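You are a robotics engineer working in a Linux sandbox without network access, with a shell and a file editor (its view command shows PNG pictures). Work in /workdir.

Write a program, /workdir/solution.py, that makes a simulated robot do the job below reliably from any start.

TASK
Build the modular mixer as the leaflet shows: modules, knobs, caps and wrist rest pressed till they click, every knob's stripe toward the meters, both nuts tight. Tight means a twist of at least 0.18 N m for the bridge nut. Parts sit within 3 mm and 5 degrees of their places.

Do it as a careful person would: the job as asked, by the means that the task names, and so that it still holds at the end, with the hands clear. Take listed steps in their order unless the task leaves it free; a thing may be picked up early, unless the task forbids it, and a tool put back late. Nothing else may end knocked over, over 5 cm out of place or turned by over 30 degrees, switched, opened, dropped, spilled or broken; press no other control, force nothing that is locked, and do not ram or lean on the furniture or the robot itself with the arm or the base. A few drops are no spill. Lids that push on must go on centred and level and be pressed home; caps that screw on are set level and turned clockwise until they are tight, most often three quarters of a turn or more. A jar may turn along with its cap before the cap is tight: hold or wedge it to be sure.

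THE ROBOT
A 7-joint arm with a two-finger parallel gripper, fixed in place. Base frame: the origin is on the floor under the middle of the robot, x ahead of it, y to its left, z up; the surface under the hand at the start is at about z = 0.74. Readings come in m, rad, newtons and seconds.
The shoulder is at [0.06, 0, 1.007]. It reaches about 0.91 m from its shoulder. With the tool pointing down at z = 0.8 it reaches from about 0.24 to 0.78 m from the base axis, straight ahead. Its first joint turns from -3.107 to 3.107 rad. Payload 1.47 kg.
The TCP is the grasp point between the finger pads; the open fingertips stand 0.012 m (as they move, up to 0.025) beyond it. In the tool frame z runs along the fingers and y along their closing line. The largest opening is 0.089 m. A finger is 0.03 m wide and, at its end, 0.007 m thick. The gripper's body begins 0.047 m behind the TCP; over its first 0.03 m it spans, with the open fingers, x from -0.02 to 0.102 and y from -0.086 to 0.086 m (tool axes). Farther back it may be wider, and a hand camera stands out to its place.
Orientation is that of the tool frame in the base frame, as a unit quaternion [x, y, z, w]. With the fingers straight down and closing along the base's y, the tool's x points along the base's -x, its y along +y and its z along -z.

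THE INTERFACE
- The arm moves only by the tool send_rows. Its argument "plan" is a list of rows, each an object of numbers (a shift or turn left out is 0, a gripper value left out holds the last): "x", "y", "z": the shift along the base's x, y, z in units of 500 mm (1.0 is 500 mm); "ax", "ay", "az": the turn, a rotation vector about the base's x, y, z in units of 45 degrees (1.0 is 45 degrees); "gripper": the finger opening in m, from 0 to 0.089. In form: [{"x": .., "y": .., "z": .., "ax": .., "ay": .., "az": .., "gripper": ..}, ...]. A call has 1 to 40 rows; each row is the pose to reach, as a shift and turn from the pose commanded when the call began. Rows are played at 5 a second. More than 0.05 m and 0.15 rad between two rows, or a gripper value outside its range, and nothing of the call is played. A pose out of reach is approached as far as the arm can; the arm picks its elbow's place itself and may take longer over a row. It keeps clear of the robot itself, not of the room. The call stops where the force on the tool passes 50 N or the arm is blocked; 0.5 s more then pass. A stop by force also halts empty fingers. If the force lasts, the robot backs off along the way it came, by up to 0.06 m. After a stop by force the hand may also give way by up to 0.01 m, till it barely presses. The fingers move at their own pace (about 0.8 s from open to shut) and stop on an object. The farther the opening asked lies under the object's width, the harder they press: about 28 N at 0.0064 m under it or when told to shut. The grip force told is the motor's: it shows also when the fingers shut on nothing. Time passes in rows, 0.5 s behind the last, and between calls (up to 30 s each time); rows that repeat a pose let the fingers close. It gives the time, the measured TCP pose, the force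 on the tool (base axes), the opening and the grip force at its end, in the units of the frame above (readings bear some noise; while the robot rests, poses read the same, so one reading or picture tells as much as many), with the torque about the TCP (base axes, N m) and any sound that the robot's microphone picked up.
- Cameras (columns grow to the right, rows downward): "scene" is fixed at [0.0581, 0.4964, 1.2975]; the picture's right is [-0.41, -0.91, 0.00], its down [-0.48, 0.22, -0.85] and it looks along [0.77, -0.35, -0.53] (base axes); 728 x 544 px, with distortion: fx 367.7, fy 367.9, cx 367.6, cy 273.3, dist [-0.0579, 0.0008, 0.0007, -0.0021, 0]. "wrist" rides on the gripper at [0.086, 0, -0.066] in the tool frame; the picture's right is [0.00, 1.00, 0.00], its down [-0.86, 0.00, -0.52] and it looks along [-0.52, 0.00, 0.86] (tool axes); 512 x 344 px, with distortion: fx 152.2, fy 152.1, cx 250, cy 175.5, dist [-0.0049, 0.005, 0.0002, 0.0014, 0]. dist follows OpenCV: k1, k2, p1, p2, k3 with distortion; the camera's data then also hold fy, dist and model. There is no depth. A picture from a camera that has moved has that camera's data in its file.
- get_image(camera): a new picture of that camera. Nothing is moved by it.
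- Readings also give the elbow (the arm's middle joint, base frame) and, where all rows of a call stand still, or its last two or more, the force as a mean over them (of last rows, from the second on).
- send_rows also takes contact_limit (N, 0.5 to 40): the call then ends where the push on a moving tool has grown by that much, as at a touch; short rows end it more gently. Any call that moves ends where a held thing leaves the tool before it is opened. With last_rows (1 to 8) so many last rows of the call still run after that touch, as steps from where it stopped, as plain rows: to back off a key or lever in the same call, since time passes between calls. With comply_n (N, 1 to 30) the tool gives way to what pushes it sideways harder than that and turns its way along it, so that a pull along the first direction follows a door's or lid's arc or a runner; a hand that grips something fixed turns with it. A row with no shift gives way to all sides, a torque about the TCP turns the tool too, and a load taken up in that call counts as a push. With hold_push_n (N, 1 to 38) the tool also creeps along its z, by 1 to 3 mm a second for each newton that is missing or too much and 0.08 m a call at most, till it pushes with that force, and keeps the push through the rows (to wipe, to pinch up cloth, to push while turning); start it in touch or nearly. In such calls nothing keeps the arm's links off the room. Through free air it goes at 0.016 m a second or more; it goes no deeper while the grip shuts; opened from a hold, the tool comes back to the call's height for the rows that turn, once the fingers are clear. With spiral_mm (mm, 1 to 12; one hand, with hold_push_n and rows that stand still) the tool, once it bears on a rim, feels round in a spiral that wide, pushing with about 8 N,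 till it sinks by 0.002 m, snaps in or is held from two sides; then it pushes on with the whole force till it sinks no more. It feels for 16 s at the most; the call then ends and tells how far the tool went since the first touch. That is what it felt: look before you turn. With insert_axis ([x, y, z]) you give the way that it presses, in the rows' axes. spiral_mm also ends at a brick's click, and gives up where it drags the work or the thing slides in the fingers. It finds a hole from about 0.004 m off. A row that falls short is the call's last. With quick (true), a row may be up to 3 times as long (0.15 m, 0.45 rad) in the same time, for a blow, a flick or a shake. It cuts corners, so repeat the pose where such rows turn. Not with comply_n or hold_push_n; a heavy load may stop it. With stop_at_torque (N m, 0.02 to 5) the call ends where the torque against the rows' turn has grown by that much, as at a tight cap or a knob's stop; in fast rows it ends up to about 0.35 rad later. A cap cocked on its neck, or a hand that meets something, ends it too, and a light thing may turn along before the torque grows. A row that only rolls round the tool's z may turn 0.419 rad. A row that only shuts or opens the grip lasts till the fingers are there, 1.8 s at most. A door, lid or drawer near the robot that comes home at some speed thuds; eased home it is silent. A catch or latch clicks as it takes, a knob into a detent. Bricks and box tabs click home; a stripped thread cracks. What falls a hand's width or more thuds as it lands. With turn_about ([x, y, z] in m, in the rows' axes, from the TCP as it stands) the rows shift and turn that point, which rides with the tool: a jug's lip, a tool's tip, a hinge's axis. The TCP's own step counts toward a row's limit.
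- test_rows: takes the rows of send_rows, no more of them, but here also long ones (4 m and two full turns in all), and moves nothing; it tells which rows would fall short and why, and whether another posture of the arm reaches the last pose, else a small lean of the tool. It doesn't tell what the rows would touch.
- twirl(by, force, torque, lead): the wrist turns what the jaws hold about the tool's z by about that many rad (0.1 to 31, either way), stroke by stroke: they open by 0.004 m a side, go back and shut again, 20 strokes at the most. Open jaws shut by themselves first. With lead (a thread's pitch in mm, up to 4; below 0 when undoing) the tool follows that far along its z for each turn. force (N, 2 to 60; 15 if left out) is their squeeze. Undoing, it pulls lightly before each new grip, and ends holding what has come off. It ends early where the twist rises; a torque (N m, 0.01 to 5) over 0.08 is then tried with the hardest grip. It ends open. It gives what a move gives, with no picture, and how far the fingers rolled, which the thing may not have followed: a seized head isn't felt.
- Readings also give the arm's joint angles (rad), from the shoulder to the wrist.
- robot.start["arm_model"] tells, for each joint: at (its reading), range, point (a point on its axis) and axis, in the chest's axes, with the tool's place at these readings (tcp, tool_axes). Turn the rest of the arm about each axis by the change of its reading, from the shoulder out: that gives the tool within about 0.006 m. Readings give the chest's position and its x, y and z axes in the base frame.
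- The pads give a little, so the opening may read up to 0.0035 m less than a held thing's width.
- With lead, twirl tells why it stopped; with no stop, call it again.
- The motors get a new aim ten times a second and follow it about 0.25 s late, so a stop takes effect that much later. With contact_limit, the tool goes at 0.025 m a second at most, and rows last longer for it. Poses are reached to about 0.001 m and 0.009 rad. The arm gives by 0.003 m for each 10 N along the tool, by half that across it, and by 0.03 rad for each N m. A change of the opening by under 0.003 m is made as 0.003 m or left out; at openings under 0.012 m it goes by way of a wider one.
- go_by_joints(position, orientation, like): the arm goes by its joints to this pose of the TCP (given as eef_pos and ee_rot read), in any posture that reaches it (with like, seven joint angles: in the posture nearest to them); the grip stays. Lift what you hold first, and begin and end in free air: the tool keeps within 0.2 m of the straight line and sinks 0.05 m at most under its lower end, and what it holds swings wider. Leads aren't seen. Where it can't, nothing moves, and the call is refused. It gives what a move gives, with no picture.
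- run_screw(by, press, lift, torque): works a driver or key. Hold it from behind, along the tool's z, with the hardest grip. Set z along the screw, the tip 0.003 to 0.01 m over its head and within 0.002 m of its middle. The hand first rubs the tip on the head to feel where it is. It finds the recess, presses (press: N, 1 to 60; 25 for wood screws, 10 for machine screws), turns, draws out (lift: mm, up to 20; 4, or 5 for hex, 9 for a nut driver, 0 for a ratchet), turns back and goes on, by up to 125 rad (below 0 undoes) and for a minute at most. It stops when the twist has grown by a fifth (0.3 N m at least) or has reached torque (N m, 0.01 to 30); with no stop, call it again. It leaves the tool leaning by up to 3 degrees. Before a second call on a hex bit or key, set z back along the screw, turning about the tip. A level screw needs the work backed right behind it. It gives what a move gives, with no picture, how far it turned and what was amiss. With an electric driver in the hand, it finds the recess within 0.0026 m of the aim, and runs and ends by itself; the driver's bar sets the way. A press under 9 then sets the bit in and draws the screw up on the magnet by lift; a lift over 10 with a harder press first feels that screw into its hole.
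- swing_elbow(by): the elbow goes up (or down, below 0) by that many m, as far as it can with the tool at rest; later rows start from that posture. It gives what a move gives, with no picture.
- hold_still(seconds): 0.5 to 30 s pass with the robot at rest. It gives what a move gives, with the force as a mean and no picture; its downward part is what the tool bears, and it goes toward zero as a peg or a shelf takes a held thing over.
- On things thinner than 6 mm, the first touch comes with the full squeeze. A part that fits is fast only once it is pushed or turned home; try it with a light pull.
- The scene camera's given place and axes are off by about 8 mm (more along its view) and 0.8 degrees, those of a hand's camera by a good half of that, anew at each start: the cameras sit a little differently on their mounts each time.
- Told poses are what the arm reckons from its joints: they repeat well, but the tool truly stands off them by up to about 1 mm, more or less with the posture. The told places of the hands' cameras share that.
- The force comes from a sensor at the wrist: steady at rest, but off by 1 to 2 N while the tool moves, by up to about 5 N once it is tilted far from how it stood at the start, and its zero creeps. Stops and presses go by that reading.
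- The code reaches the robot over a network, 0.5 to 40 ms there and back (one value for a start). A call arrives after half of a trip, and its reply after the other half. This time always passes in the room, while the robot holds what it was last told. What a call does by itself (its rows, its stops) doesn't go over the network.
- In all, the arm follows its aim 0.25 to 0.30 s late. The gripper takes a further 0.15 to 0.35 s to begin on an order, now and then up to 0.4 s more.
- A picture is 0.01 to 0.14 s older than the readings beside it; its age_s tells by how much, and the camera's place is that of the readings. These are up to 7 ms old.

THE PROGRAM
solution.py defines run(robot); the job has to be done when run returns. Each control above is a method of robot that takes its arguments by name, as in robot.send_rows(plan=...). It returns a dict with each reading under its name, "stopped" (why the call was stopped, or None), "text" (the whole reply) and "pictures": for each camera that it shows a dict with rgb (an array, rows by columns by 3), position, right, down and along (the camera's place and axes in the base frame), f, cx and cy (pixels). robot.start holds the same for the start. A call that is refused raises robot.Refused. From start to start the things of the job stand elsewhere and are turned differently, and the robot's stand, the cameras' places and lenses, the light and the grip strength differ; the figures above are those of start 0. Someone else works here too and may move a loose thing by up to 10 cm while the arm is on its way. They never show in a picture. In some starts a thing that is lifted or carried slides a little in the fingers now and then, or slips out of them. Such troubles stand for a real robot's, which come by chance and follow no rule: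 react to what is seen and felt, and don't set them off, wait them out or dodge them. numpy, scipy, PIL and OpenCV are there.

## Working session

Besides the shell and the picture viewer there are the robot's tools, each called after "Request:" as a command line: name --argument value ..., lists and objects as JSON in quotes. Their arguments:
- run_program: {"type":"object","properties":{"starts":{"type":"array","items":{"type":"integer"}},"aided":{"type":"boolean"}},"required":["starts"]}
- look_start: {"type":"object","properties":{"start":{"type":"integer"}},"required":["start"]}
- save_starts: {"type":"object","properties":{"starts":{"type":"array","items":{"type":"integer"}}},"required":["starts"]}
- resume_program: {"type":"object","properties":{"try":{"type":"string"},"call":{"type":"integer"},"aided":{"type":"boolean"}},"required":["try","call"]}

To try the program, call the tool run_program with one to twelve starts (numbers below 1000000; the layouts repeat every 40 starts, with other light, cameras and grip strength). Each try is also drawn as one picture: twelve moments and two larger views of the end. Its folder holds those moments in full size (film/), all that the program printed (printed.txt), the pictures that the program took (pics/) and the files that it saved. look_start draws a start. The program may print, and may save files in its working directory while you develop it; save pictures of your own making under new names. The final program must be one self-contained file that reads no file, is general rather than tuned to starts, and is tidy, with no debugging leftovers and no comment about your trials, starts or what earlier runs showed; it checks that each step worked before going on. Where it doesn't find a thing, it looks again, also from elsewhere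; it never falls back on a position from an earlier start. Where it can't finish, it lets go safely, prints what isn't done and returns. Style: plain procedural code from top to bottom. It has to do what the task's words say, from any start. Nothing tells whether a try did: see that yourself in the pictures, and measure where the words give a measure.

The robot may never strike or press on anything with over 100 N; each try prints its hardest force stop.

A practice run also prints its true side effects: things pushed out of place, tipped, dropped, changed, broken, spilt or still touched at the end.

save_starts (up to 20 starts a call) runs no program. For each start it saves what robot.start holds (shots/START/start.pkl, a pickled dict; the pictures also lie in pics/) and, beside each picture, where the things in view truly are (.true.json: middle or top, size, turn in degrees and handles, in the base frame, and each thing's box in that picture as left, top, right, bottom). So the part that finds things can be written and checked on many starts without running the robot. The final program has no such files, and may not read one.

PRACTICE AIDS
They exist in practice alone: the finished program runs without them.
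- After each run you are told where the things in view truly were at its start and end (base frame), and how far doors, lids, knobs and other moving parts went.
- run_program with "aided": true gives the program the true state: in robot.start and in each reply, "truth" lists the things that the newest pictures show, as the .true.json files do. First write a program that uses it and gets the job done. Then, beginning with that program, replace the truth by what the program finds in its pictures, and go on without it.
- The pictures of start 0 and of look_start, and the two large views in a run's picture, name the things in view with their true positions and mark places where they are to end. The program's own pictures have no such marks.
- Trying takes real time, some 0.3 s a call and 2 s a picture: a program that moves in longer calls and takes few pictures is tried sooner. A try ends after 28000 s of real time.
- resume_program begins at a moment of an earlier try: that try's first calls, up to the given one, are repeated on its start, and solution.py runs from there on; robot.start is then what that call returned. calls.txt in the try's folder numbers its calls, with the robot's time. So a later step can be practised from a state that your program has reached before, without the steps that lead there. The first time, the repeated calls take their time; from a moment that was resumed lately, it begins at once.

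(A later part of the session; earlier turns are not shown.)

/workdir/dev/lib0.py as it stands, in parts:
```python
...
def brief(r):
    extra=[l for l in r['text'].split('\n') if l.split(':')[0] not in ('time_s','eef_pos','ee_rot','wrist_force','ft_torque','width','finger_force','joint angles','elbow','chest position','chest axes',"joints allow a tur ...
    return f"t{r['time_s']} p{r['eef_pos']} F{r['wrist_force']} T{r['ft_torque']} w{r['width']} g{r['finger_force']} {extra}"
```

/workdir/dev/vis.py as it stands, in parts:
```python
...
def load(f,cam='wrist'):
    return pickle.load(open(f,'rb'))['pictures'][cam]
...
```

View /workdir/v/t.png

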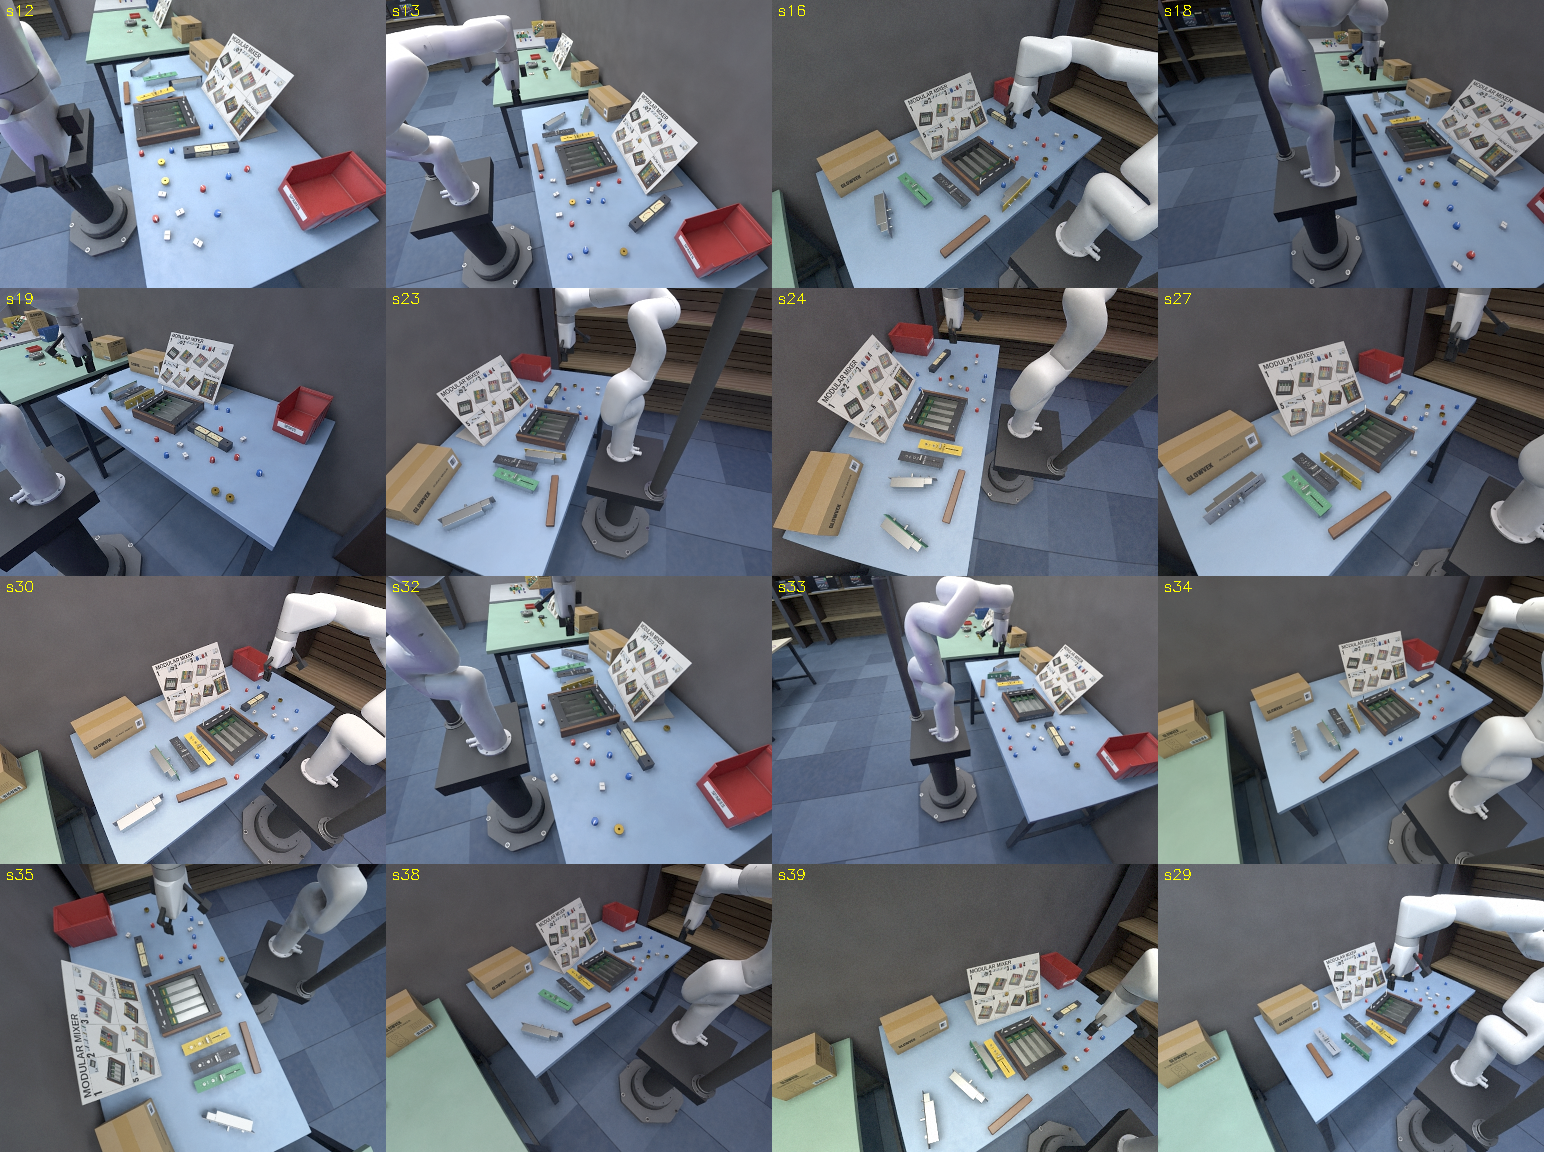

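```bash
cd /workdir/dev; cat > core_models.py <<'EOF'
import cv2
import numpy as np
from scipy import ndimage
from scipy.spatial.transform import Rotation

TABLE = 0.74
MM = 0.001
UP = np.array([0.0, 0.0, 1.0])
BAYS = {"mic": -66, "guitar": -22, "line": 22, "master": 66}

state = {}
things = []


# ---------------------------------------------------------------- poses

def pose(position=(0, 0, 0), turn=(0, 0, 0)):
    """A 4 x 4 pose from a position and a rotation vector or matrix."""
    out = np.eye(4)
    turn = np.asarray(turn, float)
    out[:3, :3] = turn if turn.ndim == 2 else cv2.Rodrigues(turn)[0]
    out[:3, 3] = position
    return out


def inverse(a):
    return pose(-a[:3, :3].T @ a[:3, 3], a[:3, :3].T)


def apply(a, points):
    return points @ a[:3, :3].T + a[:3, 3]


def shifted(a, by):
    return pose(a[:3, 3] + by, a[:3, :3])


def turn_between(a, b):
    return Rotation.from_matrix(b[:3, :3] @ a[:3, :3].T).as_rotvec()


def heading(v):
    return np.arctan2(v[1], v[0])


def wrap(angle):
    return (angle + np.pi) % (2 * np.pi) - np.pi


def flat(x, y, yaw, z=TABLE):
    return pose((x, y, z), (0, 0, yaw))


def local(x, y, z):
    return pose(np.array([x, y, z]) * MM)


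# ---------------------------------------------------------------- the parts, in mm

def line(a, b, gap, n1=(0, 0, 0), n2=(0, 0, 0)):
    """Edge samples: point, direction and the normals of the two faces that meet there."""
    a, b = np.array(a, float), np.array(b, float)
    length = np.linalg.norm(b - a)
    n = max(1, int(round(length / gap)))
    return [np.r_[(a + (b - a) * (i + 0.5) / n) * MM, (b - a) / length, n1, n2] for i in range(n)]


def outline(x0, x1, y0, y1, z, gap):
    c = [(x0, y0, z), (x1, y0, z), (x1, y1, z), (x0, y1, z)]
    return sum((line(c[i - 1], c[i], gap) for i in range(4)), [])


def box_edges(box, gap, cut=0.0):
    out, eye = [], np.eye(3)
    for i, j, k in ((0, 1, 2), (1, 2, 0), (2, 0, 1)):
        for sj in (0, 1):
            for sk in (0, 1):
                a = eye[j] * (box[2 * j + sj] + cut * (1 - 2 * sj)) + eye[k] * (box[2 * k + sk] + cut * (1 - 2 * sk))
                if box[2 * i + 1] - box[2 * i] > 4:
                    out += line(a + eye[i] * (box[2 * i] + 1 + 3 * cut), a + eye[i] * (box[2 * i + 1] - 1 - 3 * cut),
                                gap, eye[j] * (2 * sj - 1), eye[k] * (2 * sk - 1))
    return out


def ring(x, y, z, radius, count, face=0):
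    out = []
    for a in np.arange(count) * 2 * np.pi / count:
        r = np.array([np.cos(a), np.sin(a), 0])
        out.append(np.r_[(np.array([x, y, z]) + radius * r) * MM, np.cross(UP, r), face * UP, abs(face) * r])
    return out


def model(boxes, edges, cones=(), hides=None):
    """boxes: the part's solid; cones: (x, y, z0, r0, z1, r1) whose flanks show as edges."""
    boxes = np.array(boxes, float) * MM
    low, high = boxes[:, 0::2].min(0), boxes[:, 1::2].max(0)
    return {"boxes": boxes, "hides": boxes if hides is None else np.array(hides, float) * MM,
            "edges": np.array(edges), "cones": np.array(cones, float).reshape(-1, 6) * MM,
            "middle": (low + high) / 2, "half": (high - low) / 2}


def make_models():
    walls = [(-116.5, -88.5, -123, 123, 0, 42), (88.5, 116.5, -123, 123, 0, 42),
             (-116.5, -105, -123, 123, 0, 45), (105, 116.5, -123, 123, 0, 45),
             (-105, 105, -122, -82.5, 0, 42), (-105, 105, 78.5, 122, 0, 42),
             (-105, 105, -122, -97.5, 0, 45), (-105, 105, 93.5, 122, 0, 45), (-105, 105, -122, 122, 0, 6)]
    walls += [(x - 1, x + 1, -83, 79, 0, 37) for x in (-44, 0, 44)]
    edges = []
    for s in (-1, 1):
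        walls += [(s * 88 - 3, s * 88 + 3, 103, 109, 45, 85), (s * 70 - 2.5, s * 70 + 2.5, -109.5, -104.5, 45, 53)]
        edges += line((s * 116.5, -117, 44.5), (s * 116.5, 117, 44.5), 7, UP, (s, 0, 0))
        edges += line((s * 105, -120, 45), (s * 105, -99, 45), 4) + line((s * 105, 95, 45), (s * 105, 120, 45), 4)
        edges += line((-102, s * 122, 45), (102, s * 122, 45), 6, UP, (0, s, 0))
        edges += line((s * 88.5, -78, 42), (s * 88.5, 75, 42), 7)
        edges += line((-85, s * 80.5 - 2, 42), (85, s * 80.5 - 2, 42), 7)
    for x in BAYS.values():
        edges += outline(x - 13, x + 13, 60.5, 66.5, 18.6, 6)
    frame = model(walls, edges, [(s * 88, 106, 50, 3, 82, 3) for s in (-1, 1)])

    plate, tab, stem = (-21.25, 21.25, -95, 95, 34, 37), (-12, 12, -6, 0, 37, 57), (-1.5, 1.5, -62, -54, 37, 47)
    cans = [(-19.5, 19.5, -79, 50, 0, 34), (-19.5, 19.5, 50, 79, 12.5, 34)]
    edges = box_edges(plate, 4) + box_edges(tab, 3) + box_edges(stem, 3) + box_edges(cans[0], 6) + box_edges(cans[1], 5)
    edges += outline(-2, 2, -80, -25, 37, 6) + ring(0, 62, 38, 5.3, 10) + ring(0, 28, 38, 5.3, 10)
    module = model([plate, tab, stem, *cans] + [(-2.5, 2.5, y - 2.5, y + 2.5, 37, 49) for y in (28, 62)], edges,
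                   [(0, y, 40, 2.5, 48, 2.5) for y in (28, 62)])

    body = (-103.5, 103.5, -18, 18, 0, 30)
    edges = box_edges(body, 5)
    for s in (-1, 1):
        edges += outline(s * 32.3 - 30.2, s * 32.3 + 30.2, -15.8, 11, 30, 5) + ring(s * 87.5, 3.5, 30, 3.7, 10)
    bridge = model([body], edges)

    body = (-102, 102, -14, 14, 0, 15)
    rest = model([body], box_edges(body, 3.5, 0.6))

    edges = ring(0, 0, 18, 8.2, 24) + ring(0, 0, 0, 9.4, 20, -1)
    edges += line((-1.2, 0.5, 18), (-1.2, 8.5, 18), 1) + line((1.2, 0.5, 18), (1.2, 8.5, 18), 1)
    knob = model([(-9, 9, -9, 9, 0, 18)], edges, [(0, 0, 1, 9.4, 16, 8.4)], [(-6, 6, -6, 6, 0, 18)])

    body = (-8, 8, -12, 12, 0, 16)
    cap = model([body], box_edges(body, 2, 0.3) + outline(-6, 6, -1, 1, 16, 2))

    edges = ring(0, 0, 14, 12.5, 28) + ring(0, 0, 0, 12.5, 24, -1) + ring(0, 0, 14, 3, 12)
    nut = model([(-12, 12, -12, 12, 0, 14)], edges, [(0, 0, 1, 12.5, 13, 12.5)], [(-8.5, 8.5, -8.5, 8.5, 0, 14)])
    return {"frame": frame, "module": module, "bridge": bridge, "rest": rest, "knob": knob, "cap": cap, "nut": nut}


MODELS = make_models()


def fingertip(width):
    """How far the fingertips stand beyond the TCP at this opening."""
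    return float(np.interp(width, [0, 0.02, 0.04, 0.06, 0.075, 0.089], [24.5, 25, 24.1, 20.9, 17.2, 12.3])) * MM


def hand_boxes(width):
    """The fingers and the gripper's body as boxes in the tool frame."""
    tip, w = fingertip(width), width / 2
    boxes = [(-0.04, 0.04, -0.056, 0.056, -0.16, -0.047)]
    for a, b, z0, z1 in ((0, 0.007, -0.018, 0), (0, 0.012, -0.043, -0.018), (0, 0.022, -0.055, -0.043),
                         (0, 0.047, -0.09, -0.055)):
        boxes += [(-0.015, 0.015, w + a, w + b, tip + z0, tip + z1), (-0.015, 0.015, -w - b, -w - a, tip + z0, tip + z1)]
    return np.array(boxes)

EOF
cat > core_fit.py <<'EOF'

# ---------------------------------------------------------------- pictures

CAMERA_MOUNT = pose((0.0865, 0, -0.066), np.array([[0, -0.8558, -0.5173], [1, 0, 0], [0, -0.5173, 0.8558]]))


def make_shot(picture, width=None):
    """A picture with its camera; a hand camera's picture comes with the finger opening."""
    u, _, v = np.linalg.svd(np.column_stack([picture["right"], picture["down"], picture["along"]]))
    told = pose(picture["position"], u @ v)
    shot = {"rgb": np.float32(picture["rgb"]), "told": told, "width": width, "dist": np.array(picture["dist"], float),
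            "k": np.array([[picture["f"], 0, picture["cx"]], [0, picture["fy"], picture["cy"]], [0, 0, 1]], float)}
    if width is not None:
        shot["tool"] = told @ inverse(CAMERA_MOUNT)
    return shot


def camera(shot):
    return shot["told"] @ state["mount"] if "tool" in shot else shot["told"]


def project(shot, points):
    """Pixels of points in the base frame; points out of the camera's sight land far off the picture."""
    p = apply(inverse(camera(shot)), points)
    z = np.maximum(p[..., 2], 1e-3)
    x, y = p[..., 0] / z, p[..., 1] / z
    r = np.minimum(x * x + y * y, 5.0 if "tool" in shot else 2.5)
    k1, k2, p1, p2, k3 = shot["dist"]
    s = 1 + r * (k1 + r * (k2 + r * k3))
    u = np.stack([x * s + 2 * p1 * x * y + p2 * (r + 2 * x * x), y * s + 2 * p2 * x * y + p1 * (r + 2 * y * y)], -1)
    return np.where(p[..., 2:] > 0.01, u * shot["k"][[0, 1], [0, 1]] + shot["k"][:2, 2], -1e4)


def in_picture(shot, pixels, margin=3):
    size = np.array(shot["rgb"].shape[1::-1])
    return np.all((pixels > margin) & (pixels < size - 1 - margin), -1)


def sample(image, pixels):
    grid = np.float32(np.clip(pixels, -1e4, 1e4)).reshape(len(pixels), -1, 2)
    out = cv2.remap(image, grid[..., 0], grid[..., 1], cv2.INTER_CUBIC, borderMode=cv2.BORDER_REPLICATE)
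    return out.reshape(pixels.shape[:-1] + image.shape[2:])


def behind(boxes, place, eye, points, grow):
    """Which points the boxes hide from the eye."""
    back = inverse(place)
    start = apply(back, eye)
    way = apply(back, points) - start
    way[np.abs(way) < 1e-9] = 1e-9
    t0 = (boxes[:, None, 0::2] - grow - start) / way
    t1 = (boxes[:, None, 1::2] + grow - start) / way
    enter, leave = np.minimum(t0, t1).max(2), np.maximum(t0, t1).min(2)
    return np.any((enter < leave) & (enter < 1) & (leave > 0), 0)


def place_in(thing, shot):
    """Where a thing stood when the picture was taken."""
    return shot["tool"] @ thing["grip"] if "grip" in thing and "tool" in shot else thing["pose"]


def visible(shot, points, own=None):
    eye = camera(shot)[:3, 3]
    seen = in_picture(shot, project(shot, points))
    if "tool" in shot:
        seen &= ~behind(hand_boxes(shot["width"]), shot["tool"], eye, points, 0.0 if own and "grip" in own else 0.0015)
    for other in things:
        if other is not own and other.get("pose") is not None and (own is None or other.get("as") is not own.get("as", 0)):
            place = place_in(other, shot)
            if np.linalg.norm(place[:2, 3] - points[0, :2]) < 0.45:
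                seen &= ~behind(MODELS[other["kind"]]["hides"], place, eye, points, -0.0006)
    if own is not None:
        seen &= ~behind(MODELS[own["kind"]]["hides"], place_in(own, shot), eye, points, -0.0007)
    return seen


# ---------------------------------------------------------------- fitting a part to its edges

def edge_points(thing, shot):
    """The model's edge samples that this picture shows: points and directions in the base frame."""
    shape, place = MODELS[thing["kind"]], place_in(thing, shot)
    eye = apply(inverse(place), camera(shot)[:3, 3])
    e = shape["edges"]
    sight = eye - e[:, :3]
    e = e[np.sum(sight * e[:, 6:9], 1) * np.sum(sight * e[:, 9:], 1) <= 0][:, :6]
    for x, y, z0, r0, z1, r1 in shape["cones"]:
        away = np.hypot(eye[0] - x, eye[1] - y)
        lean = (r0 + (r1 - r0) * (eye[2] - z0) / (z1 - z0)) / max(away, 1e-6)
        if abs(lean) < 0.6:
            for a in heading(eye - (x, y, 0)) + np.arccos(lean) * np.array([-1, 1]):
                p, q = np.array([[x + r * np.cos(a), y + r * np.sin(a), z] for z, r in ((z0, r0), (z1, r1))])
                e = np.vstack([e, np.array(line(p / MM, q / MM, 3))[:, :6]])
    points, ways = apply(place, e[:, :3]), e[:, 3:] @ place[:3, :3].T
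    seen = visible(shot, points, thing)
    return points[seen], ways[seen]


def edge_profiles(thing, shot, pixels_out):
    """For each visible sample: edge strength across it, and its pixel shift for a shift of the point."""
    points, ways = edge_points(thing, shot)
    at = project(shot, points)
    slope = np.stack([project(shot, points + 1e-4 * axis) - at for axis in np.eye(3)], -1) / 1e-4
    along = np.einsum("nij,nj->ni", slope, ways)
    length = np.linalg.norm(along, axis=1)
    keep = length > 0.2 * np.linalg.norm(slope, axis=(1, 2))
    points, at, slope, along = points[keep], at[keep], slope[keep], along[keep] / length[keep, None]
    if not len(points):
        return points, np.zeros((0, 3)), np.zeros((0, 8 * pixels_out + 1))
    across = along[:, ::-1] * (-1, 1)
    offsets = np.arange(-4 * pixels_out - 3, 4 * pixels_out + 4) / 4
    spread = (-0.7, 0, 0.7) if MODELS[thing["kind"]]["half"].max() < 0.02 else (-2, -1, 0, 1, 2)
    values = np.mean([sample(shot["rgb"], (at + s * along)[:, None] + offsets[:, None] * across[:, None])
                      for s in spread], 0)
    level = ndimage.uniform_filter1d(values.mean(2), 33, axis=1, mode="nearest")[:, 3:-3] + 25
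    strength = np.linalg.norm(values[:, 6:] - values[:, :-6], axis=2) / level
    return points, np.einsum("ni,nij->nj", across, slope), strength


def edge_shifts(strength, radius):
    """Offset in pixels of the best edge near each sample, and how much it counts."""
    middle = strength.shape[1] // 2
    offsets = (np.arange(strength.shape[1]) - middle) / 4
    peak = np.zeros(strength.shape, bool)
    peak[:, 1:-1] = (strength[:, 1:-1] >= strength[:, :-2]) & (strength[:, 1:-1] > strength[:, 2:])
    worth = strength ** 2 / (strength ** 2 + 0.15 ** 2)
    merit = peak * np.sqrt(strength) * worth * np.exp(-0.5 * (offsets / radius) ** 2)
    best = np.clip(merit.argmax(1), 1, len(offsets) - 2)
    rows = np.arange(len(best))
    a, b, c = strength[rows, best - 1], strength[rows, best], strength[rows, best + 1]
    fine = np.clip(0.5 * (a - c) / np.minimum(a - 2 * b + c, -1e-9), -0.5, 0.5)
    return offsets[best] + fine / 4, worth[rows, best] * peak[rows, best]


def pose_slopes(points, gain, centre, axes):
    return np.hstack([gain @ axes, np.cross(points - centre, gain) @ axes])


def pivot(thing, shot):
    """The point and the axes that a thing's corrections refer to: the base's, or the tool's if it is held."""
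    place = place_in(thing, shot)
    if "grip" in thing:
        return apply(shot["tool"], np.array([0, 0, 0.018])), shot["tool"][:3, :3]
    return apply(place, MODELS[thing["kind"]]["middle"]), np.eye(3)


def correct(thing, shot, step):
    centre, axes = pivot(thing, shot)
    change = pose(centre + axes @ step[:3], axes @ step[3:]) @ pose(-centre)
    moved = change @ place_in(thing, shot)
    if "grip" in thing:
        thing["grip"] = inverse(shot["tool"]) @ moved
    thing["pose"] = moved


def search(thing, shots, spans):
    """Move a thing to where its edges match best; spans maps an axis (0 to 5) to how far to look."""
    size = MODELS[thing["kind"]]["half"].max()
    slopes, tables, out = [], [], 1
    for shot in shots:
        distance = np.linalg.norm(camera(shot)[:3, 3] - place_in(thing, shot)[:3, 3])
        reach = sum((v if i < 3 else v * size) ** 2 for i, v in spans.items()) ** 0.5
        out = max(out, int(min(40, 1.5 * reach * shot["k"][0, 0] / distance + 3)))
    for shot in shots:
        points, gain, strength = edge_profiles(thing, shot, out)
        slopes.append(pose_slopes(points, gain, *pivot(thing, shot))[:, list(spans)])
        tables.append(strength / (strength + 0.25))
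    slopes, table = np.vstack(slopes), np.vstack(tables)
    if len(table) < 8:
        return
    pick = np.linspace(0, len(table) - 1, min(len(table), 400)).astype(int)
    slopes, table = slopes[pick], ndimage.uniform_filter1d(table[pick], 3, axis=1)
    counts = [int(np.clip(v * np.percentile(np.abs(s), 85) / 0.9, 1, 14)) for v, s in zip(spans.values(), slopes.T)]
    grid = np.stack(np.meshgrid(*[np.linspace(-v, v, 2 * n + 1) for v, n in zip(spans.values(), counts)]), -1)
    grid = grid.reshape(-1, len(spans))
    scores = np.concatenate([
        table[np.arange(len(table)), np.clip(np.rint(4 * (part @ slopes.T + out)).astype(int), 0, 8 * out)].mean(1)
        for part in np.array_split(grid, len(grid) // 2000 + 1)])
    step = np.zeros(6)
    step[list(spans)] = grid[np.argmax(scores * (1 - 0.03 * np.sum((grid / list(spans.values())) ** 2, 1)))]
    correct(thing, shots[0], step)


def refine(group, shots, freedom, mount=False):
    """Least squares on the edges of the things, and of the camera's mount if asked; sets each thing's match."""
    freedom = np.maximum(np.tile(freedom, len(group)), 1e-7)
    widths = np.r_[freedom, [0.004] * 3 + [0.008] * 3 if mount else [1e-7] * 6]
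    total = np.zeros(len(widths))
    for radius in (1.5, 1.0, 0.7, 0.6):
        normal, pull = np.diag(widths ** -2.0), -total / widths ** 2
        for i, thing in enumerate(group):
            found, count = 0.0, 0
            for shot in shots:
                points, gain, strength = edge_profiles(thing, shot, 3)
                if not len(points):
                    continue
                offsets, worth = edge_shifts(strength, radius)
                slopes = np.zeros((len(points), len(widths)))
                slopes[:, 6 * i:6 * i + 6] = pose_slopes(points, gain, *pivot(thing, shot))
                slopes[:, -6:] = -pose_slopes(points, gain, camera(shot)[:3, 3], camera(shot)[:3, :3])
                weight = worth / (1 + (offsets / radius) ** 2) ** 2 / 0.5 ** 2
                normal += slopes.T @ (slopes * weight[:, None])
                pull += slopes.T @ (weight * offsets)
                found += np.sum(worth * np.exp(-0.5 * (offsets / 0.7) ** 2))
                count += len(points)
            thing["match"] = found / max(count, 0.25 * len(MODELS[thing["kind"]]["edges"]))
        step = np.linalg.solve(normal, pull)
        total += step
        for i, thing in enumerate(group):
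            correct(thing, shots[0], step[6 * i:6 * i + 6])
        if mount:
            state["mount"] = state["mount"] @ pose(step[-6:-3], step[-3:])


ON_TABLE = (0.005, 0.005, 0, 0, 0, 0.1)


def fit_lying(thing, shots, span, turn):
    """Fit a thing that rests on a level surface."""
    search(thing, shots, {0: span, 1: span, 5: turn} if turn else {0: span, 1: span})
    refine([thing], shots, ON_TABLE)
    return thing["match"]

EOF
cat > devtools.py <<'EOF'
import pickle,glob,sys,time
def overlay(shot,ths,scale=3,crop=None):
    im=cv2.resize((255*(np.clip(shot['rgb'],0,255)/255)**0.7).astype(np.uint8)[...,::-1],None,fx=scale,fy=scale,interpolation=cv2.INTER_CUBIC).copy()
    allu=[]
    for t in ths:
        if t.get('pose') is None: continue
        P,_=edge_points(t,shot)
        if not len(P): continue
        u=(project(shot,P)+0.5)*scale-0.5; allu.append(u)
        for a in u: cv2.circle(im,(int(a[0]*16),int(a[1]*16)),14,(0,255,0) if 'grip' not in t else (255,0,255),-1,cv2.LINE_AA,4)
    if crop and allu:
        u=np.vstack(allu); c=(u.min(0)+u.max(0))/2
        im=cv2.getRectSubPix(im,crop,(float(c[0]),float(c[1])))
    return im
def tile(ims,cols,name='t.png'):
    h=max(i.shape[0] for i in ims); w=max(i.shape[1] for i in ims)
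    ims=[cv2.copyMakeBorder(i,0,h-i.shape[0],0,w-i.shape[1],0) for i in ims]
    while len(ims)%cols: ims.append(np.zeros_like(ims[0]))
    cv2.imwrite('/workdir/v/'+name,np.vstack([np.hstack(ims[i:i+cols]) for i in range(0,len(ims),cols)]))
def desc(T):
    e=Rotation.from_matrix(T[:3,:3]).as_euler('ZYX',degrees=True)
    return '(%.1f %.1f %.1f | %.1f %.1f %.1f)'%(*(T[:3,3]*1000),*e)
np.set_printoptions(precision=4,suppress=True,linewidth=200)
EOF
cat > t1.py <<'EOF'
for f in ('core_models','core_fit','devtools'): exec(open(f'/workdir/dev/{f}.py').read())
L=lambda n: make_shot(pickle.load(open(glob.glob(f'/workdir/runs/00[56]_start6/{n}.pkl')[0],'rb'))['pictures']['wrist'],0.0888)
state['mount']=np.eye(4)
fr={'kind':'frame','pose':flat(0.48,0.003,np.radians(-89))}; things.append(fr)
S=[L(n) for n in 'f0 f1 f2 f3 f4 f5 f6 fa fb fc fd g0 g1 g2 g3 g4 g5'.split()]
t=time.time()
search(fr,S[:1],{0:0.01,1:0.01,5:0.05}); print(desc(fr['pose']))
for k in range(4):
    refine([fr],S,ON_TABLE,True); print(desc(fr['pose']),desc(state['mount']),fr['match'],time.time()-t)
print(np.load('d6.npy'))
d=np.load('d6.npy'); 
tile([overlay(S[i],[fr],2.6,(760,640)) for i in (0,7,11,15)],2)
EOF
python3 t1.py
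```

```text
(473.3 4.1 740.0 | -89.7 0.0 0.0)
(473.9 3.7 740.0 | -89.8 0.0 -0.0) (-1.1 0.5 -0.4 | 0.2 0.2 0.2) 0.39233994768684277 0.31046009063720703
(474.6 3.0 740.0 | -90.0 0.0 -0.0) (-2.0 0.8 -1.1 | 0.5 0.5 0.2) 0.42138617976191917 0.5727722644805908
(475.6 2.1 740.0 | -90.1 -0.0 -0.0) (-2.1 0.1 -2.1 | 0.7 0.6 0.2) 0.4764048090010637 0.8435719013214111
(476.8 0.9 740.0 | -90.0 -0.0 0.0) (-1.4 -0.6 -3.7 | 0.6 0.6 0.1) 0.5893251511735985 1.1009454727172852
[-0.0003 -0.0005 -0.006   0.0042  0.0065  0.0051]
```

View /workdir/v/t.png

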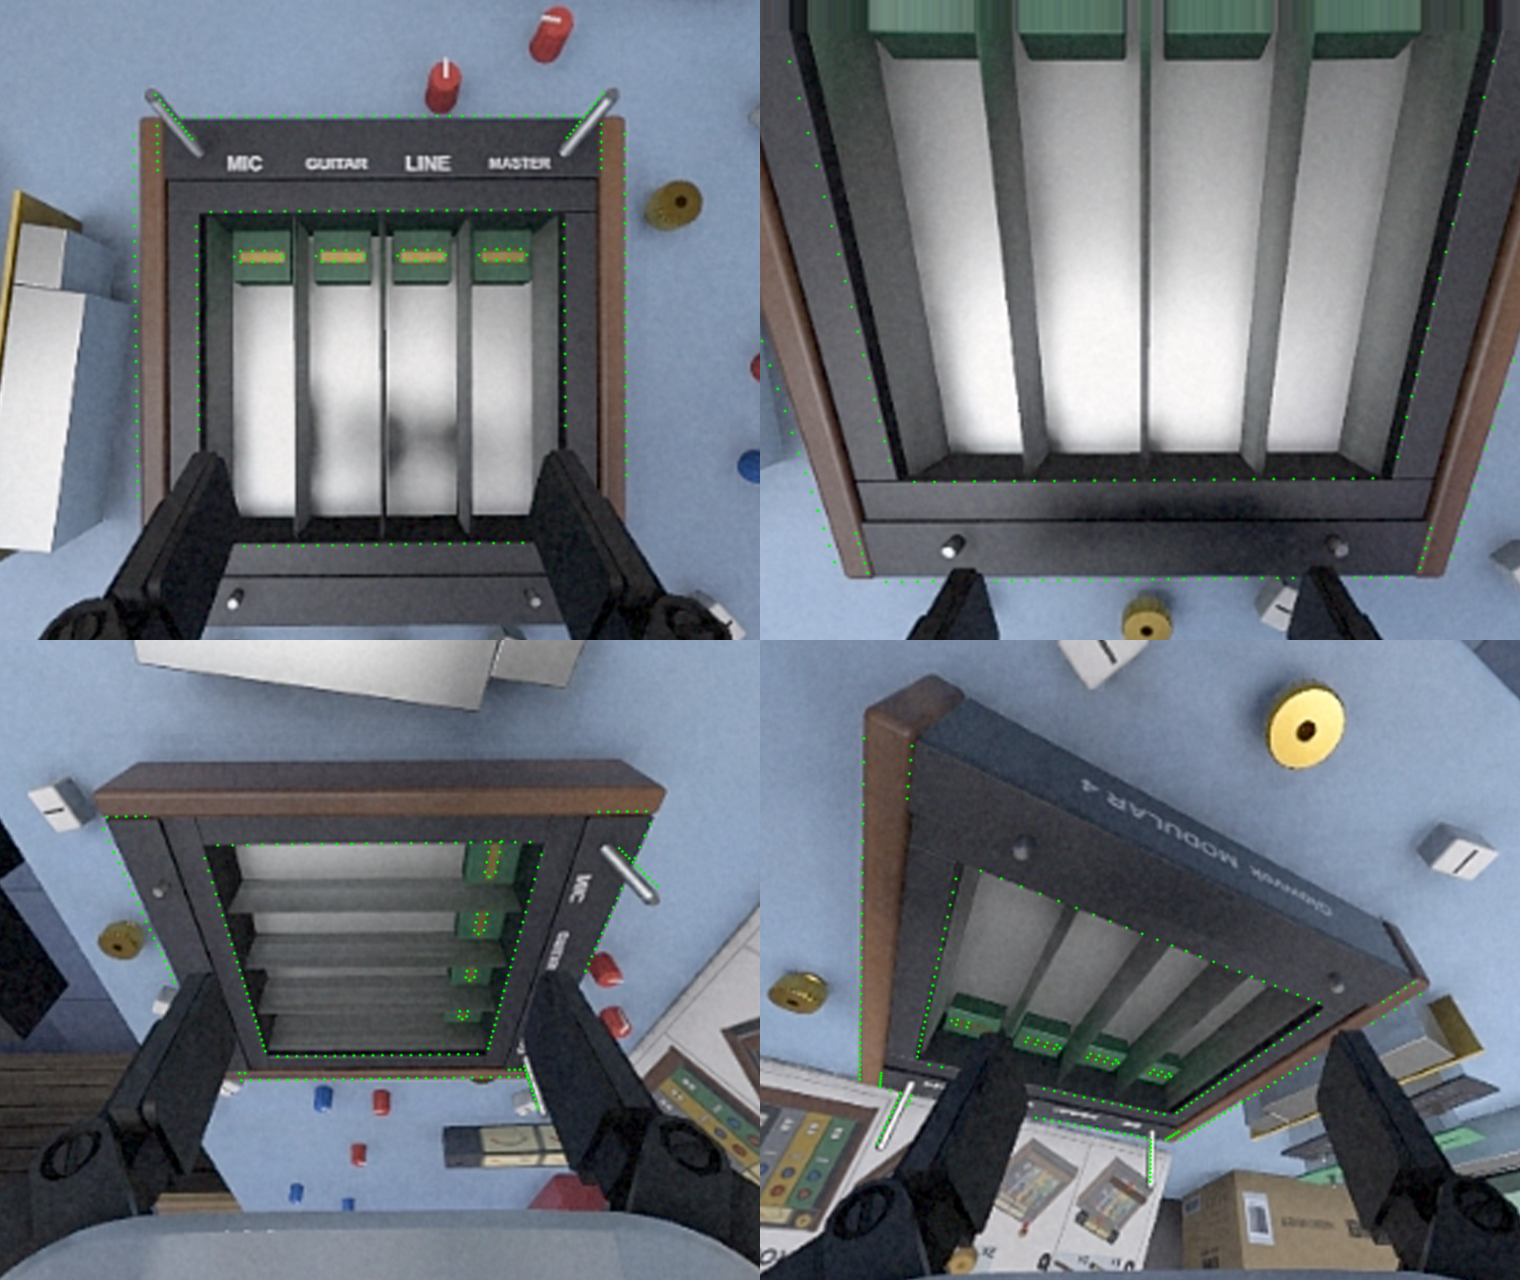

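```bash
cd /workdir/dev; cat >> devtools.py <<'EOF'
def edge_report(pairs,radius=1.2,minn=15):
    # pairs: (thing, shot); solves each straight edge's offset in the part's frame
    G={}
    for t,s in pairs:
        P,gain,st=edge_profiles(t,s,4)
        if not len(P): continue
        off,w=edge_shifts(st,radius); T=place_in(t,s); Pl=apply(inverse(T),P); gl=gain@T[:3,:3]
        E=MODELS[t['kind']]['edges']
        for p,g,o,ww in zip(Pl,gl,off,w):
            dd=np.linalg.norm(E[:,:3]-p,axis=1); i=dd.argmin()
            if dd[i]>1e-6:
                c=MODELS[t['kind']]['cones']; c=c[np.argmin(np.hypot(c[:,0]-p[0],c[:,1]-p[1]))]
                r=np.r_[p[:2]-c[:2],0]; r/=np.linalg.norm(r)
                G.setdefault(('cone',round(c[0]*1e3),round(c[1]*1e3),'hi' if p[2]>(c[2]+c[4])/2 else 'lo'),[]).append(([g[0],g[1],g@r],o,ww)); continue
            d=E[i,3:6]; k=np.abs(d).argmax()
            if t['kind'] in('knob','nut') and abs(p[:2]@d[:2])<1e-6:
                r=np.r_[p[:2],0]; rr=np.linalg.norm(r)
                G.setdefault(('ring r,z',round(rr*1e3,1),round(p[2]*1e3,1)),[]).append(([g@r/rr,g[2]],o,ww)); continue
            if abs(d[k])<0.999: continue
            ax=[j for j in range(3) if j!=k]
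            G.setdefault(('xyz'[ax[0]]+'xyz'[ax[1]],round(p[ax[0]]*1e3,1),round(p[ax[1]]*1e3,1)),[]).append((g[ax],o,ww))
    for k in sorted(G,key=str):
        if len(G[k])<minn: continue
        A=np.array([a for a,_,_ in G[k]])*1e-3; b=np.array([a for _,a,_ in G[k]]); w=np.array([a for _,_,a in G[k]]); x=np.zeros(A.shape[1])
        for it in range(8):
            W=w/(1+((b-A@x)/0.6)**2); x=np.linalg.solve(A.T@(A*W[:,None])+0.5*np.eye(len(x)),A.T@(W*b))
        print(k,'n',len(b),'w %.2f'%w.mean(),'off',np.round(x,2),'mad %.2f -> %.2f'%(np.median(np.abs(b)),np.median(np.abs(b-A@x))))
EOF
cat > t2.py <<'EOF'
for f in ('core_models','core_fit','devtools'): exec(open(f'/workdir/dev/{f}.py').read())
L=lambda n: make_shot(pickle.load(open(glob.glob(f'/workdir/runs/00[56]_start6/{n}.pkl')[0],'rb'))['pictures']['wrist'],0.0888)
d=np.load('d6.npy'); state['mount']=pose(d[:3],d[3:])
fr={'kind':'frame','pose':flat(0.478,0.00,np.radians(-90))}; things.append(fr)
S=[L(n) for n in 'f0 f1 f2 f3 f4 f5 f6 fa fb fc fd g0 g1 g2 g3 g4 g5'.split()]
for k in range(4):
    refine([fr],S,ON_TABLE,k>0); print(desc(fr['pose']),desc(state['mount']),fr['match'])
edge_report([(fr,s) for s in S])
for s in S:
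    t=dict(fr); things[:]=[t]; refine([t],[s],(0.003,)*3+(0.0,0.0,0.01)); print(desc(t['pose']),'%.2f'%t['match'])
EOF
python3 t2.py
```

```text
(477.9 -0.3 740.0 | -90.0 -0.0 0.0) (-0.3 -0.5 -6.0 | 0.3 0.4 0.2) 0.7304410965187255
(477.7 -0.2 740.0 | -90.0 -0.0 0.0) (0.2 -0.8 -5.4 | 0.2 0.3 0.1) 0.7811246058102638
(477.7 -0.2 740.0 | -90.0 -0.0 0.0) (0.1 -0.8 -5.4 | 0.2 0.3 0.1) 0.7812899892983414
(477.7 -0.2 740.0 | -90.0 -0.0 0.0) (0.1 -0.8 -5.3 | 0.2 0.3 0.1) 0.7816213182837161
('cone', -88, 106, 'hi') n 82 w 0.93 off [ 0.35  0.25 -0.14] mad 0.56 -> 0.42
('cone', -88, 106, 'lo') n 81 w 0.92 off [ 0.2   0.63 -0.4 ] mad 0.72 -> 0.39
('cone', 88, 106, 'hi') n 70 w 0.94 off [ 0.13  0.87 -0.37] mad 0.79 -> 0.52
('cone', 88, 106, 'lo') n 80 w 0.96 off [ 0.55  1.09 -0.52] mad 0.77 -> 0.24
('xz', np.float64(-105.0), np.float64(45.0)) n 127 w 0.93 off [-0.76 -0.45] mad 0.53 -> 0.32
('xz', np.float64(-116.5), np.float64(44.5)) n 380 w 0.92 off [-0.16 -0.43] mad 0.17 -> 0.16
('xz', np.float64(-35.0), np.float64(18.6)) n 15 w 0.96 off [0.99 0.33] mad 0.77 -> 0.13
('xz', np.float64(-88.5), np.float64(42.0)) n 302 w 0.98 off [-1.03 -1.05] mad 0.41 -> 0.09
('xz', np.float64(105.0), np.float64(45.0)) n 128 w 0.94 off [-0.05  0.06] mad 0.23 -> 0.23
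('xz', np.float64(116.5), np.float64(44.5)) n 365 w 0.97 off [ 0.05 -0.09] mad 0.09 -> 0.08
('xz', np.float64(88.5), np.float64(42.0)) n 318 w 0.96 off [ 0.85 -0.85] mad 0.30 -> 0.13
('xz', np.float64(9.0), np.float64(18.6)) n 15 w 0.93 off [0.77 0.79] mad 0.76 -> 0.26
('yz', np.float64(-122.0), np.float64(45.0)) n 284 w 0.97 off [0.81 0.21] mad 0.39 -> 0.17
('yz', np.float64(-82.5), np.float64(42.0)) n 349 w 0.97 off [-0.64 -0.78] mad 0.31 -> 0.14
('yz', np.float64(122.0), np.float64(45.0)) n 309 w 0.97 off [-0.08  0.3 ] mad 0.21 -> 0.18
('yz', np.float64(60.5), np.float64(18.6)) n 234 w 0.92 off [-0.03  0.24] mad 0.21 -> 0.20
('yz', np.float64(66.5), np.float64(18.6)) n 218 w 0.92 off [-0.77  0.61] mad 0.37 -> 0.23
('yz', np.float64(78.5), np.float64(42.0)) n 341 w 0.96 off [ 0.22 -0.96] mad 0.26 -> 0.16
(477.1 -0.1 740.2 | -90.0 -0.0 0.0) 0.85
(477.8 -0.3 740.3 | -89.9 -0.0 0.0) 0.84
(477.7 -0.2 740.1 | -89.9 -0.0 0.0) 0.79
(477.8 -0.4 739.9 | -89.9 -0.0 0.0) 0.85
(477.8 -0.3 739.9 | -89.9 -0.0 0.0) 0.84
(477.6 -0.2 740.2 | -89.9 -0.0 0.0) 0.74
(476.7 -0.2 740.2 | -90.0 -0.0 0.0) 0.84
(477.6 -0.0 739.7 | -90.0 -0.0 0.0) 0.75
(477.9 -0.2 740.6 | -89.8 -0.0 0.0) 0.80
(478.2 -0.2 740.0 | -89.9 -0.0 0.0) 0.81
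(477.6 -0.3 739.9 | -89.9 -0.0 0.0) 0.79
(477.5 1.4 740.4 | -90.1 -0.0 0.0) 0.88
(477.5 -1.6 739.9 | -89.9 -0.0 0.0) 0.83
(478.1 -0.3 739.8 | -90.1 -0.0 0.0) 0.87
(476.3 -0.1 740.3 | -90.1 -0.0 0.0) 0.83
(476.6 -0.2 739.9 | -90.0 -0.0 0.0) 0.80
(478.7 -1.6 740.6 | -89.9 -0.0 0.0) 0.81
```

```bash
cd /workdir/dev; python3 - <<'EOF'
s=open('core_models.py').read()
s=s.replace('''[(-116.5, -88.5, -123, 123, 0, 42), (88.5, 116.5, -123, 123, 0, 42),''','''[(-116.5, -89.3, -123, 123, 0, 41.3), (89.3, 116.5, -123, 123, 0, 41.3),''')
s=s.replace("(-105, 105, -122, -82.5, 0, 42), (-105, 105, 78.5, 122, 0, 42)","(-105, 105, -122, -83, 0, 41.3), (-105, 105, 79, 122, 0, 41.3)")
s=s.replace("line((s * 116.5, -117, 44.5), (s * 116.5, 117, 44.5), 7, UP, (s, 0, 0))","line((s * 116.5, -117, 44.3), (s * 116.5, 117, 44.3), 7, UP, (s, 0, 0))\n        edges += line((s * 116.5, -117, 0.7), (s * 116.5, 117, 0.7), 10, -UP, (s, 0, 0))\n        edges += line((-102, s * 121.6, 0), (102, s * 121.6, 0), 10, -UP, (0, s, 0))")
s=s.replace("line((-102, s * 122, 45), (102, s * 122, 45)","line((-102, s * 121.6, 45), (102, s * 121.6, 45)")
s=s.replace("line((s * 88.5, -78, 42), (s * 88.5, 75, 42), 7)","line((s * 89.3, -78, 41.3), (s * 89.3, 75, 41.3), 7)")
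s=s.replace("line((-85, s * 80.5 - 2, 42), (85, s * 80.5 - 2, 42), 7)","line((-85, s * 81 - 2, 41.3), (85, s * 81 - 2, 41.3), 7)")
s=s.replace("outline(x - 13, x + 13, 60.5, 66.5, 18.6, 6)","outline(x - 12, x + 12, 60.5, 65.7, 19, 6)")
s=s.replace("[(s * 88, 106, 50, 3, 82, 3) for","[(s * 88, 106.7, 50, 2.7, 82, 2.7) for")
open('core_models.py','w').write(s)
s=open('devtools.py').read()
s=s.replace("print(k,'n'","print(*k,'n'")
open('devtools.py','w').write(s)
EOF
cat > t2.py <<'EOF'
for f in ('core_models','core_fit','devtools'): exec(open(f'/workdir/dev/{f}.py').read())
L=lambda n: make_shot(pickle.load(open(glob.glob(f'/workdir/runs/00[56]_start6/{n}.pkl')[0],'rb'))['pictures']['wrist'],0.0888)
d=np.load('d6.npy'); state['mount']=pose(d[:3],d[3:])
fr={'kind':'frame','pose':flat(0.478,0.00,np.radians(-90))}; things.append(fr)
S=[L(n) for n in 'f0 f1 f2 f3 f4 f5 f6 fa fb fc fd g0 g1 g2 g3 g4 g5'.split()]
for k in range(3):
    refine([fr],S,ON_TABLE,k>0)
print(desc(fr['pose']),desc(state['mount']),fr['match'])
np.save('mount6.npy',state['mount'])
edge_report([(fr,s) for s in S],minn=40)
r=np.radians
def lying(x,y,yaw,sg):
    R=flat(0,0,r(yaw))[:3,:3]@pose(turn=(0,sg*r(87),0))[:3,:3]
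    return pose(np.array([x,y,0.7607])-R@MODELS['module']['middle'],R)
mods=[{'kind':'module','pose':p} for p in (flat(0.565,0.341,r(-95)),flat(0.505,0.26,r(-90)),lying(0.472,0.183,-98,-1),lying(0.511,0.452,-101,-1))]
things+=mods
M=[L(n) for n in 'ma mb mc md me mf mg h0 h1 h2 h3 h4 g0 g3'.split()]
for m in mods:
    fit_lying(m,M,0.003,0.02); print(desc(m['pose']),m['match'])
for m in mods[2:]:
    refine([m],M,(0.003,0.003,0.003,0.02,0.0,0.02)); print(desc(m['pose']),m['match'])
edge_report([(m,s) for s in M for m in mods],minn=60)
tile([overlay(M[i],mods,2.6,(760,540)) for i in (0,3,4,9)],2)
EOF
python3 t2.py
```

```text
(477.8 -0.2 740.0 | -90.0 -0.0 0.0) (-0.1 -0.8 -5.3 | 0.2 0.3 0.1) 0.8386298689089514
cone -88 107 hi n 51 w 0.93 off [ 0.38 -0.41  0.2 ] mad 0.49 -> 0.26
cone -88 107 lo n 59 w 0.93 off [ 0.23  0.07 -0.04] mad 0.50 -> 0.38
cone 88 107 hi n 51 w 0.92 off [ 0.58  0.83 -0.56] mad 0.60 -> 0.23
cone 88 107 lo n 61 w 0.96 off [ 0.59  0.61 -0.42] mad 0.50 -> 0.16
xz -105.0 45.0 n 128 w 0.93 off [-0.43 -0.01] mad 0.53 -> 0.35
xz -116.5 44.3 n 381 w 0.93 off [-0.23 -0.35] mad 0.18 -> 0.15
xz -89.3 41.3 n 303 w 0.98 off [-0.29 -0.43] mad 0.11 -> 0.07
xz 105.0 45.0 n 128 w 0.94 off [-0.01 -0.08] mad 0.23 -> 0.22
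xz 116.5 0.7 n 46 w 0.72 off [0.07 0.34] mad 0.25 -> 0.23
xz 116.5 44.3 n 366 w 0.97 off [ 0.15 -0.1 ] mad 0.13 -> 0.09
xz 89.3 41.3 n 318 w 0.96 off [ 0.11 -0.31] mad 0.11 -> 0.12
yz -121.6 45.0 n 284 w 0.97 off [0.24 0.07] mad 0.19 -> 0.14
yz -83.0 41.3 n 349 w 0.97 off [-0.28 -0.22] mad 0.19 -> 0.12
yz 121.6 0.0 n 54 w 0.87 off [0.25 0.3 ] mad 0.22 -> 0.18
yz 121.6 45.0 n 308 w 0.97 off [0.28 0.17] mad 0.29 -> 0.18
yz 60.5 19.0 n 237 w 0.92 off [-0.08 -0.26] mad 0.18 -> 0.19
yz 65.7 19.0 n 236 w 0.93 off [-0.19  0.52] mad 0.22 -> 0.22
yz 79.0 41.3 n 341 w 0.96 off [-0.25 -0.51] mad 0.33 -> 0.14
(565.0 340.7 740.0 | -95.0 -0.0 -0.0) 0.6417739047203527
(505.6 259.6 740.0 | -89.9 0.0 0.0) 0.7288439161061812
(468.9 155.1 759.2 | -97.6 -87.0 0.0) 0.7260509131381697
(506.2 424.3 759.2 | -101.1 -87.0 0.0) 0.5928705204811262
(469.0 155.0 759.2 | -98.5 -87.3 0.9) 0.733830535024153
(506.1 424.5 758.9 | -101.8 -87.2 0.6) 0.615744278975288
cone 0 28 hi n 81 w 0.91 off [0.03 0.29 0.05] mad 0.63 -> 0.60
cone 0 28 lo n 66 w 0.90 off [0.05 0.27 0.2 ] mad 0.59 -> 0.52
cone 0 62 hi n 83 w 0.89 off [-0.12  0.23  0.16] mad 0.58 -> 0.41
cone 0 62 lo n 69 w 0.90 off [0.35 0.25 0.02] mad 0.70 -> 0.63
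xy -12.0 -0.0 n 89 w 0.85 off [0.31 0.25] mad 0.46 -> 0.33
xy -12.0 -6.0 n 90 w 0.79 off [-0.07  0.16] mad 0.45 -> 0.44
xy -19.5 -79.0 n 64 w 0.77 off [-0.18 -0.5 ] mad 0.42 -> 0.15
xy -19.5 50.0 n 67 w 0.72 off [-0.18 -0.12] mad 0.45 -> 0.37
xy 12.0 -6.0 n 104 w 0.86 off [-0.35  0.02] mad 0.29 -> 0.27
xy 12.0 0.0 n 79 w 0.82 off [-0.09  0.09] mad 0.42 -> 0.42
xy 19.5 50.0 n 109 w 0.86 off [ 0.18 -0.23] mad 0.57 -> 0.55
xy 19.5 79.0 n 73 w 0.90 off [0.52 0.43] mad 0.65 -> 0.28
xz -19.5 0.0 n 342 w 0.51 off [-0.68  0.43] mad 0.56 -> 0.46
xz -19.5 12.5 n 89 w 0.78 off [-0.23 -0.25] mad 0.32 -> 0.22
xz -19.5 34.0 n 78 w 0.95 off [ 0.   -0.55] mad 0.64 -> 0.25
xz -2.0 37.0 n 251 w 0.92 off [ 0.32 -0.02] mad 0.36 -> 0.32
xz -21.2 34.0 n 182 w 0.93 off [-0.4   0.47] mad 0.29 -> 0.21
xz -21.2 37.0 n 481 w 0.87 off [-0.23 -0.19] mad 0.43 -> 0.37
xz -21.3 34.0 n 450 w 0.97 off [-0.34  0.38] mad 0.17 -> 0.16
xz -21.3 37.0 n 252 w 0.95 off [-0.38 -0.31] mad 0.34 -> 0.20
xz 19.5 0.0 n 250 w 0.84 off [0.3  0.31] mad 0.33 -> 0.26
xz 19.5 12.5 n 83 w 0.95 off [0.67 0.48] mad 0.44 -> 0.28
xz 19.5 34.0 n 171 w 0.99 off [-0.41  0.12] mad 0.37 -> 0.26
xz 2.0 37.0 n 232 w 0.92 off [-0.08  0.06] mad 0.29 -> 0.28
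xz 21.2 34.0 n 507 w 0.95 off [0.01 0.  ] mad 0.31 -> 0.32
xz 21.2 37.0 n 645 w 0.87 off [0.06 0.09] mad 0.25 -> 0.23
xz 21.3 34.0 n 98 w 0.91 off [-0.37 -0.21] mad 0.31 -> 0.19
xz 21.3 37.0 n 455 w 0.81 off [0.21 0.04] mad 0.33 -> 0.31
yz -0.0 57.0 n 118 w 0.89 off [-0.25 -0.69] mad 0.66 -> 0.46
yz -6.0 37.0 n 98 w 0.70 off [-0.15  0.94] mad 0.58 -> 0.42
yz -6.0 57.0 n 97 w 0.81 off [ 0.09 -1.09] mad 0.75 -> 0.43
yz -95.0 37.0 n 237 w 0.93 off [0.68 0.2 ] mad 0.35 -> 0.15
yz 0.0 37.0 n 89 w 0.88 off [0.01 0.42] mad 0.53 -> 0.43
yz 95.0 34.0 n 73 w 0.92 off [-0.17  0.66] mad 0.49 -> 0.27
yz 95.0 37.0 n 317 w 0.94 off [-0.26  0.08] mad 0.22 -> 0.18
```

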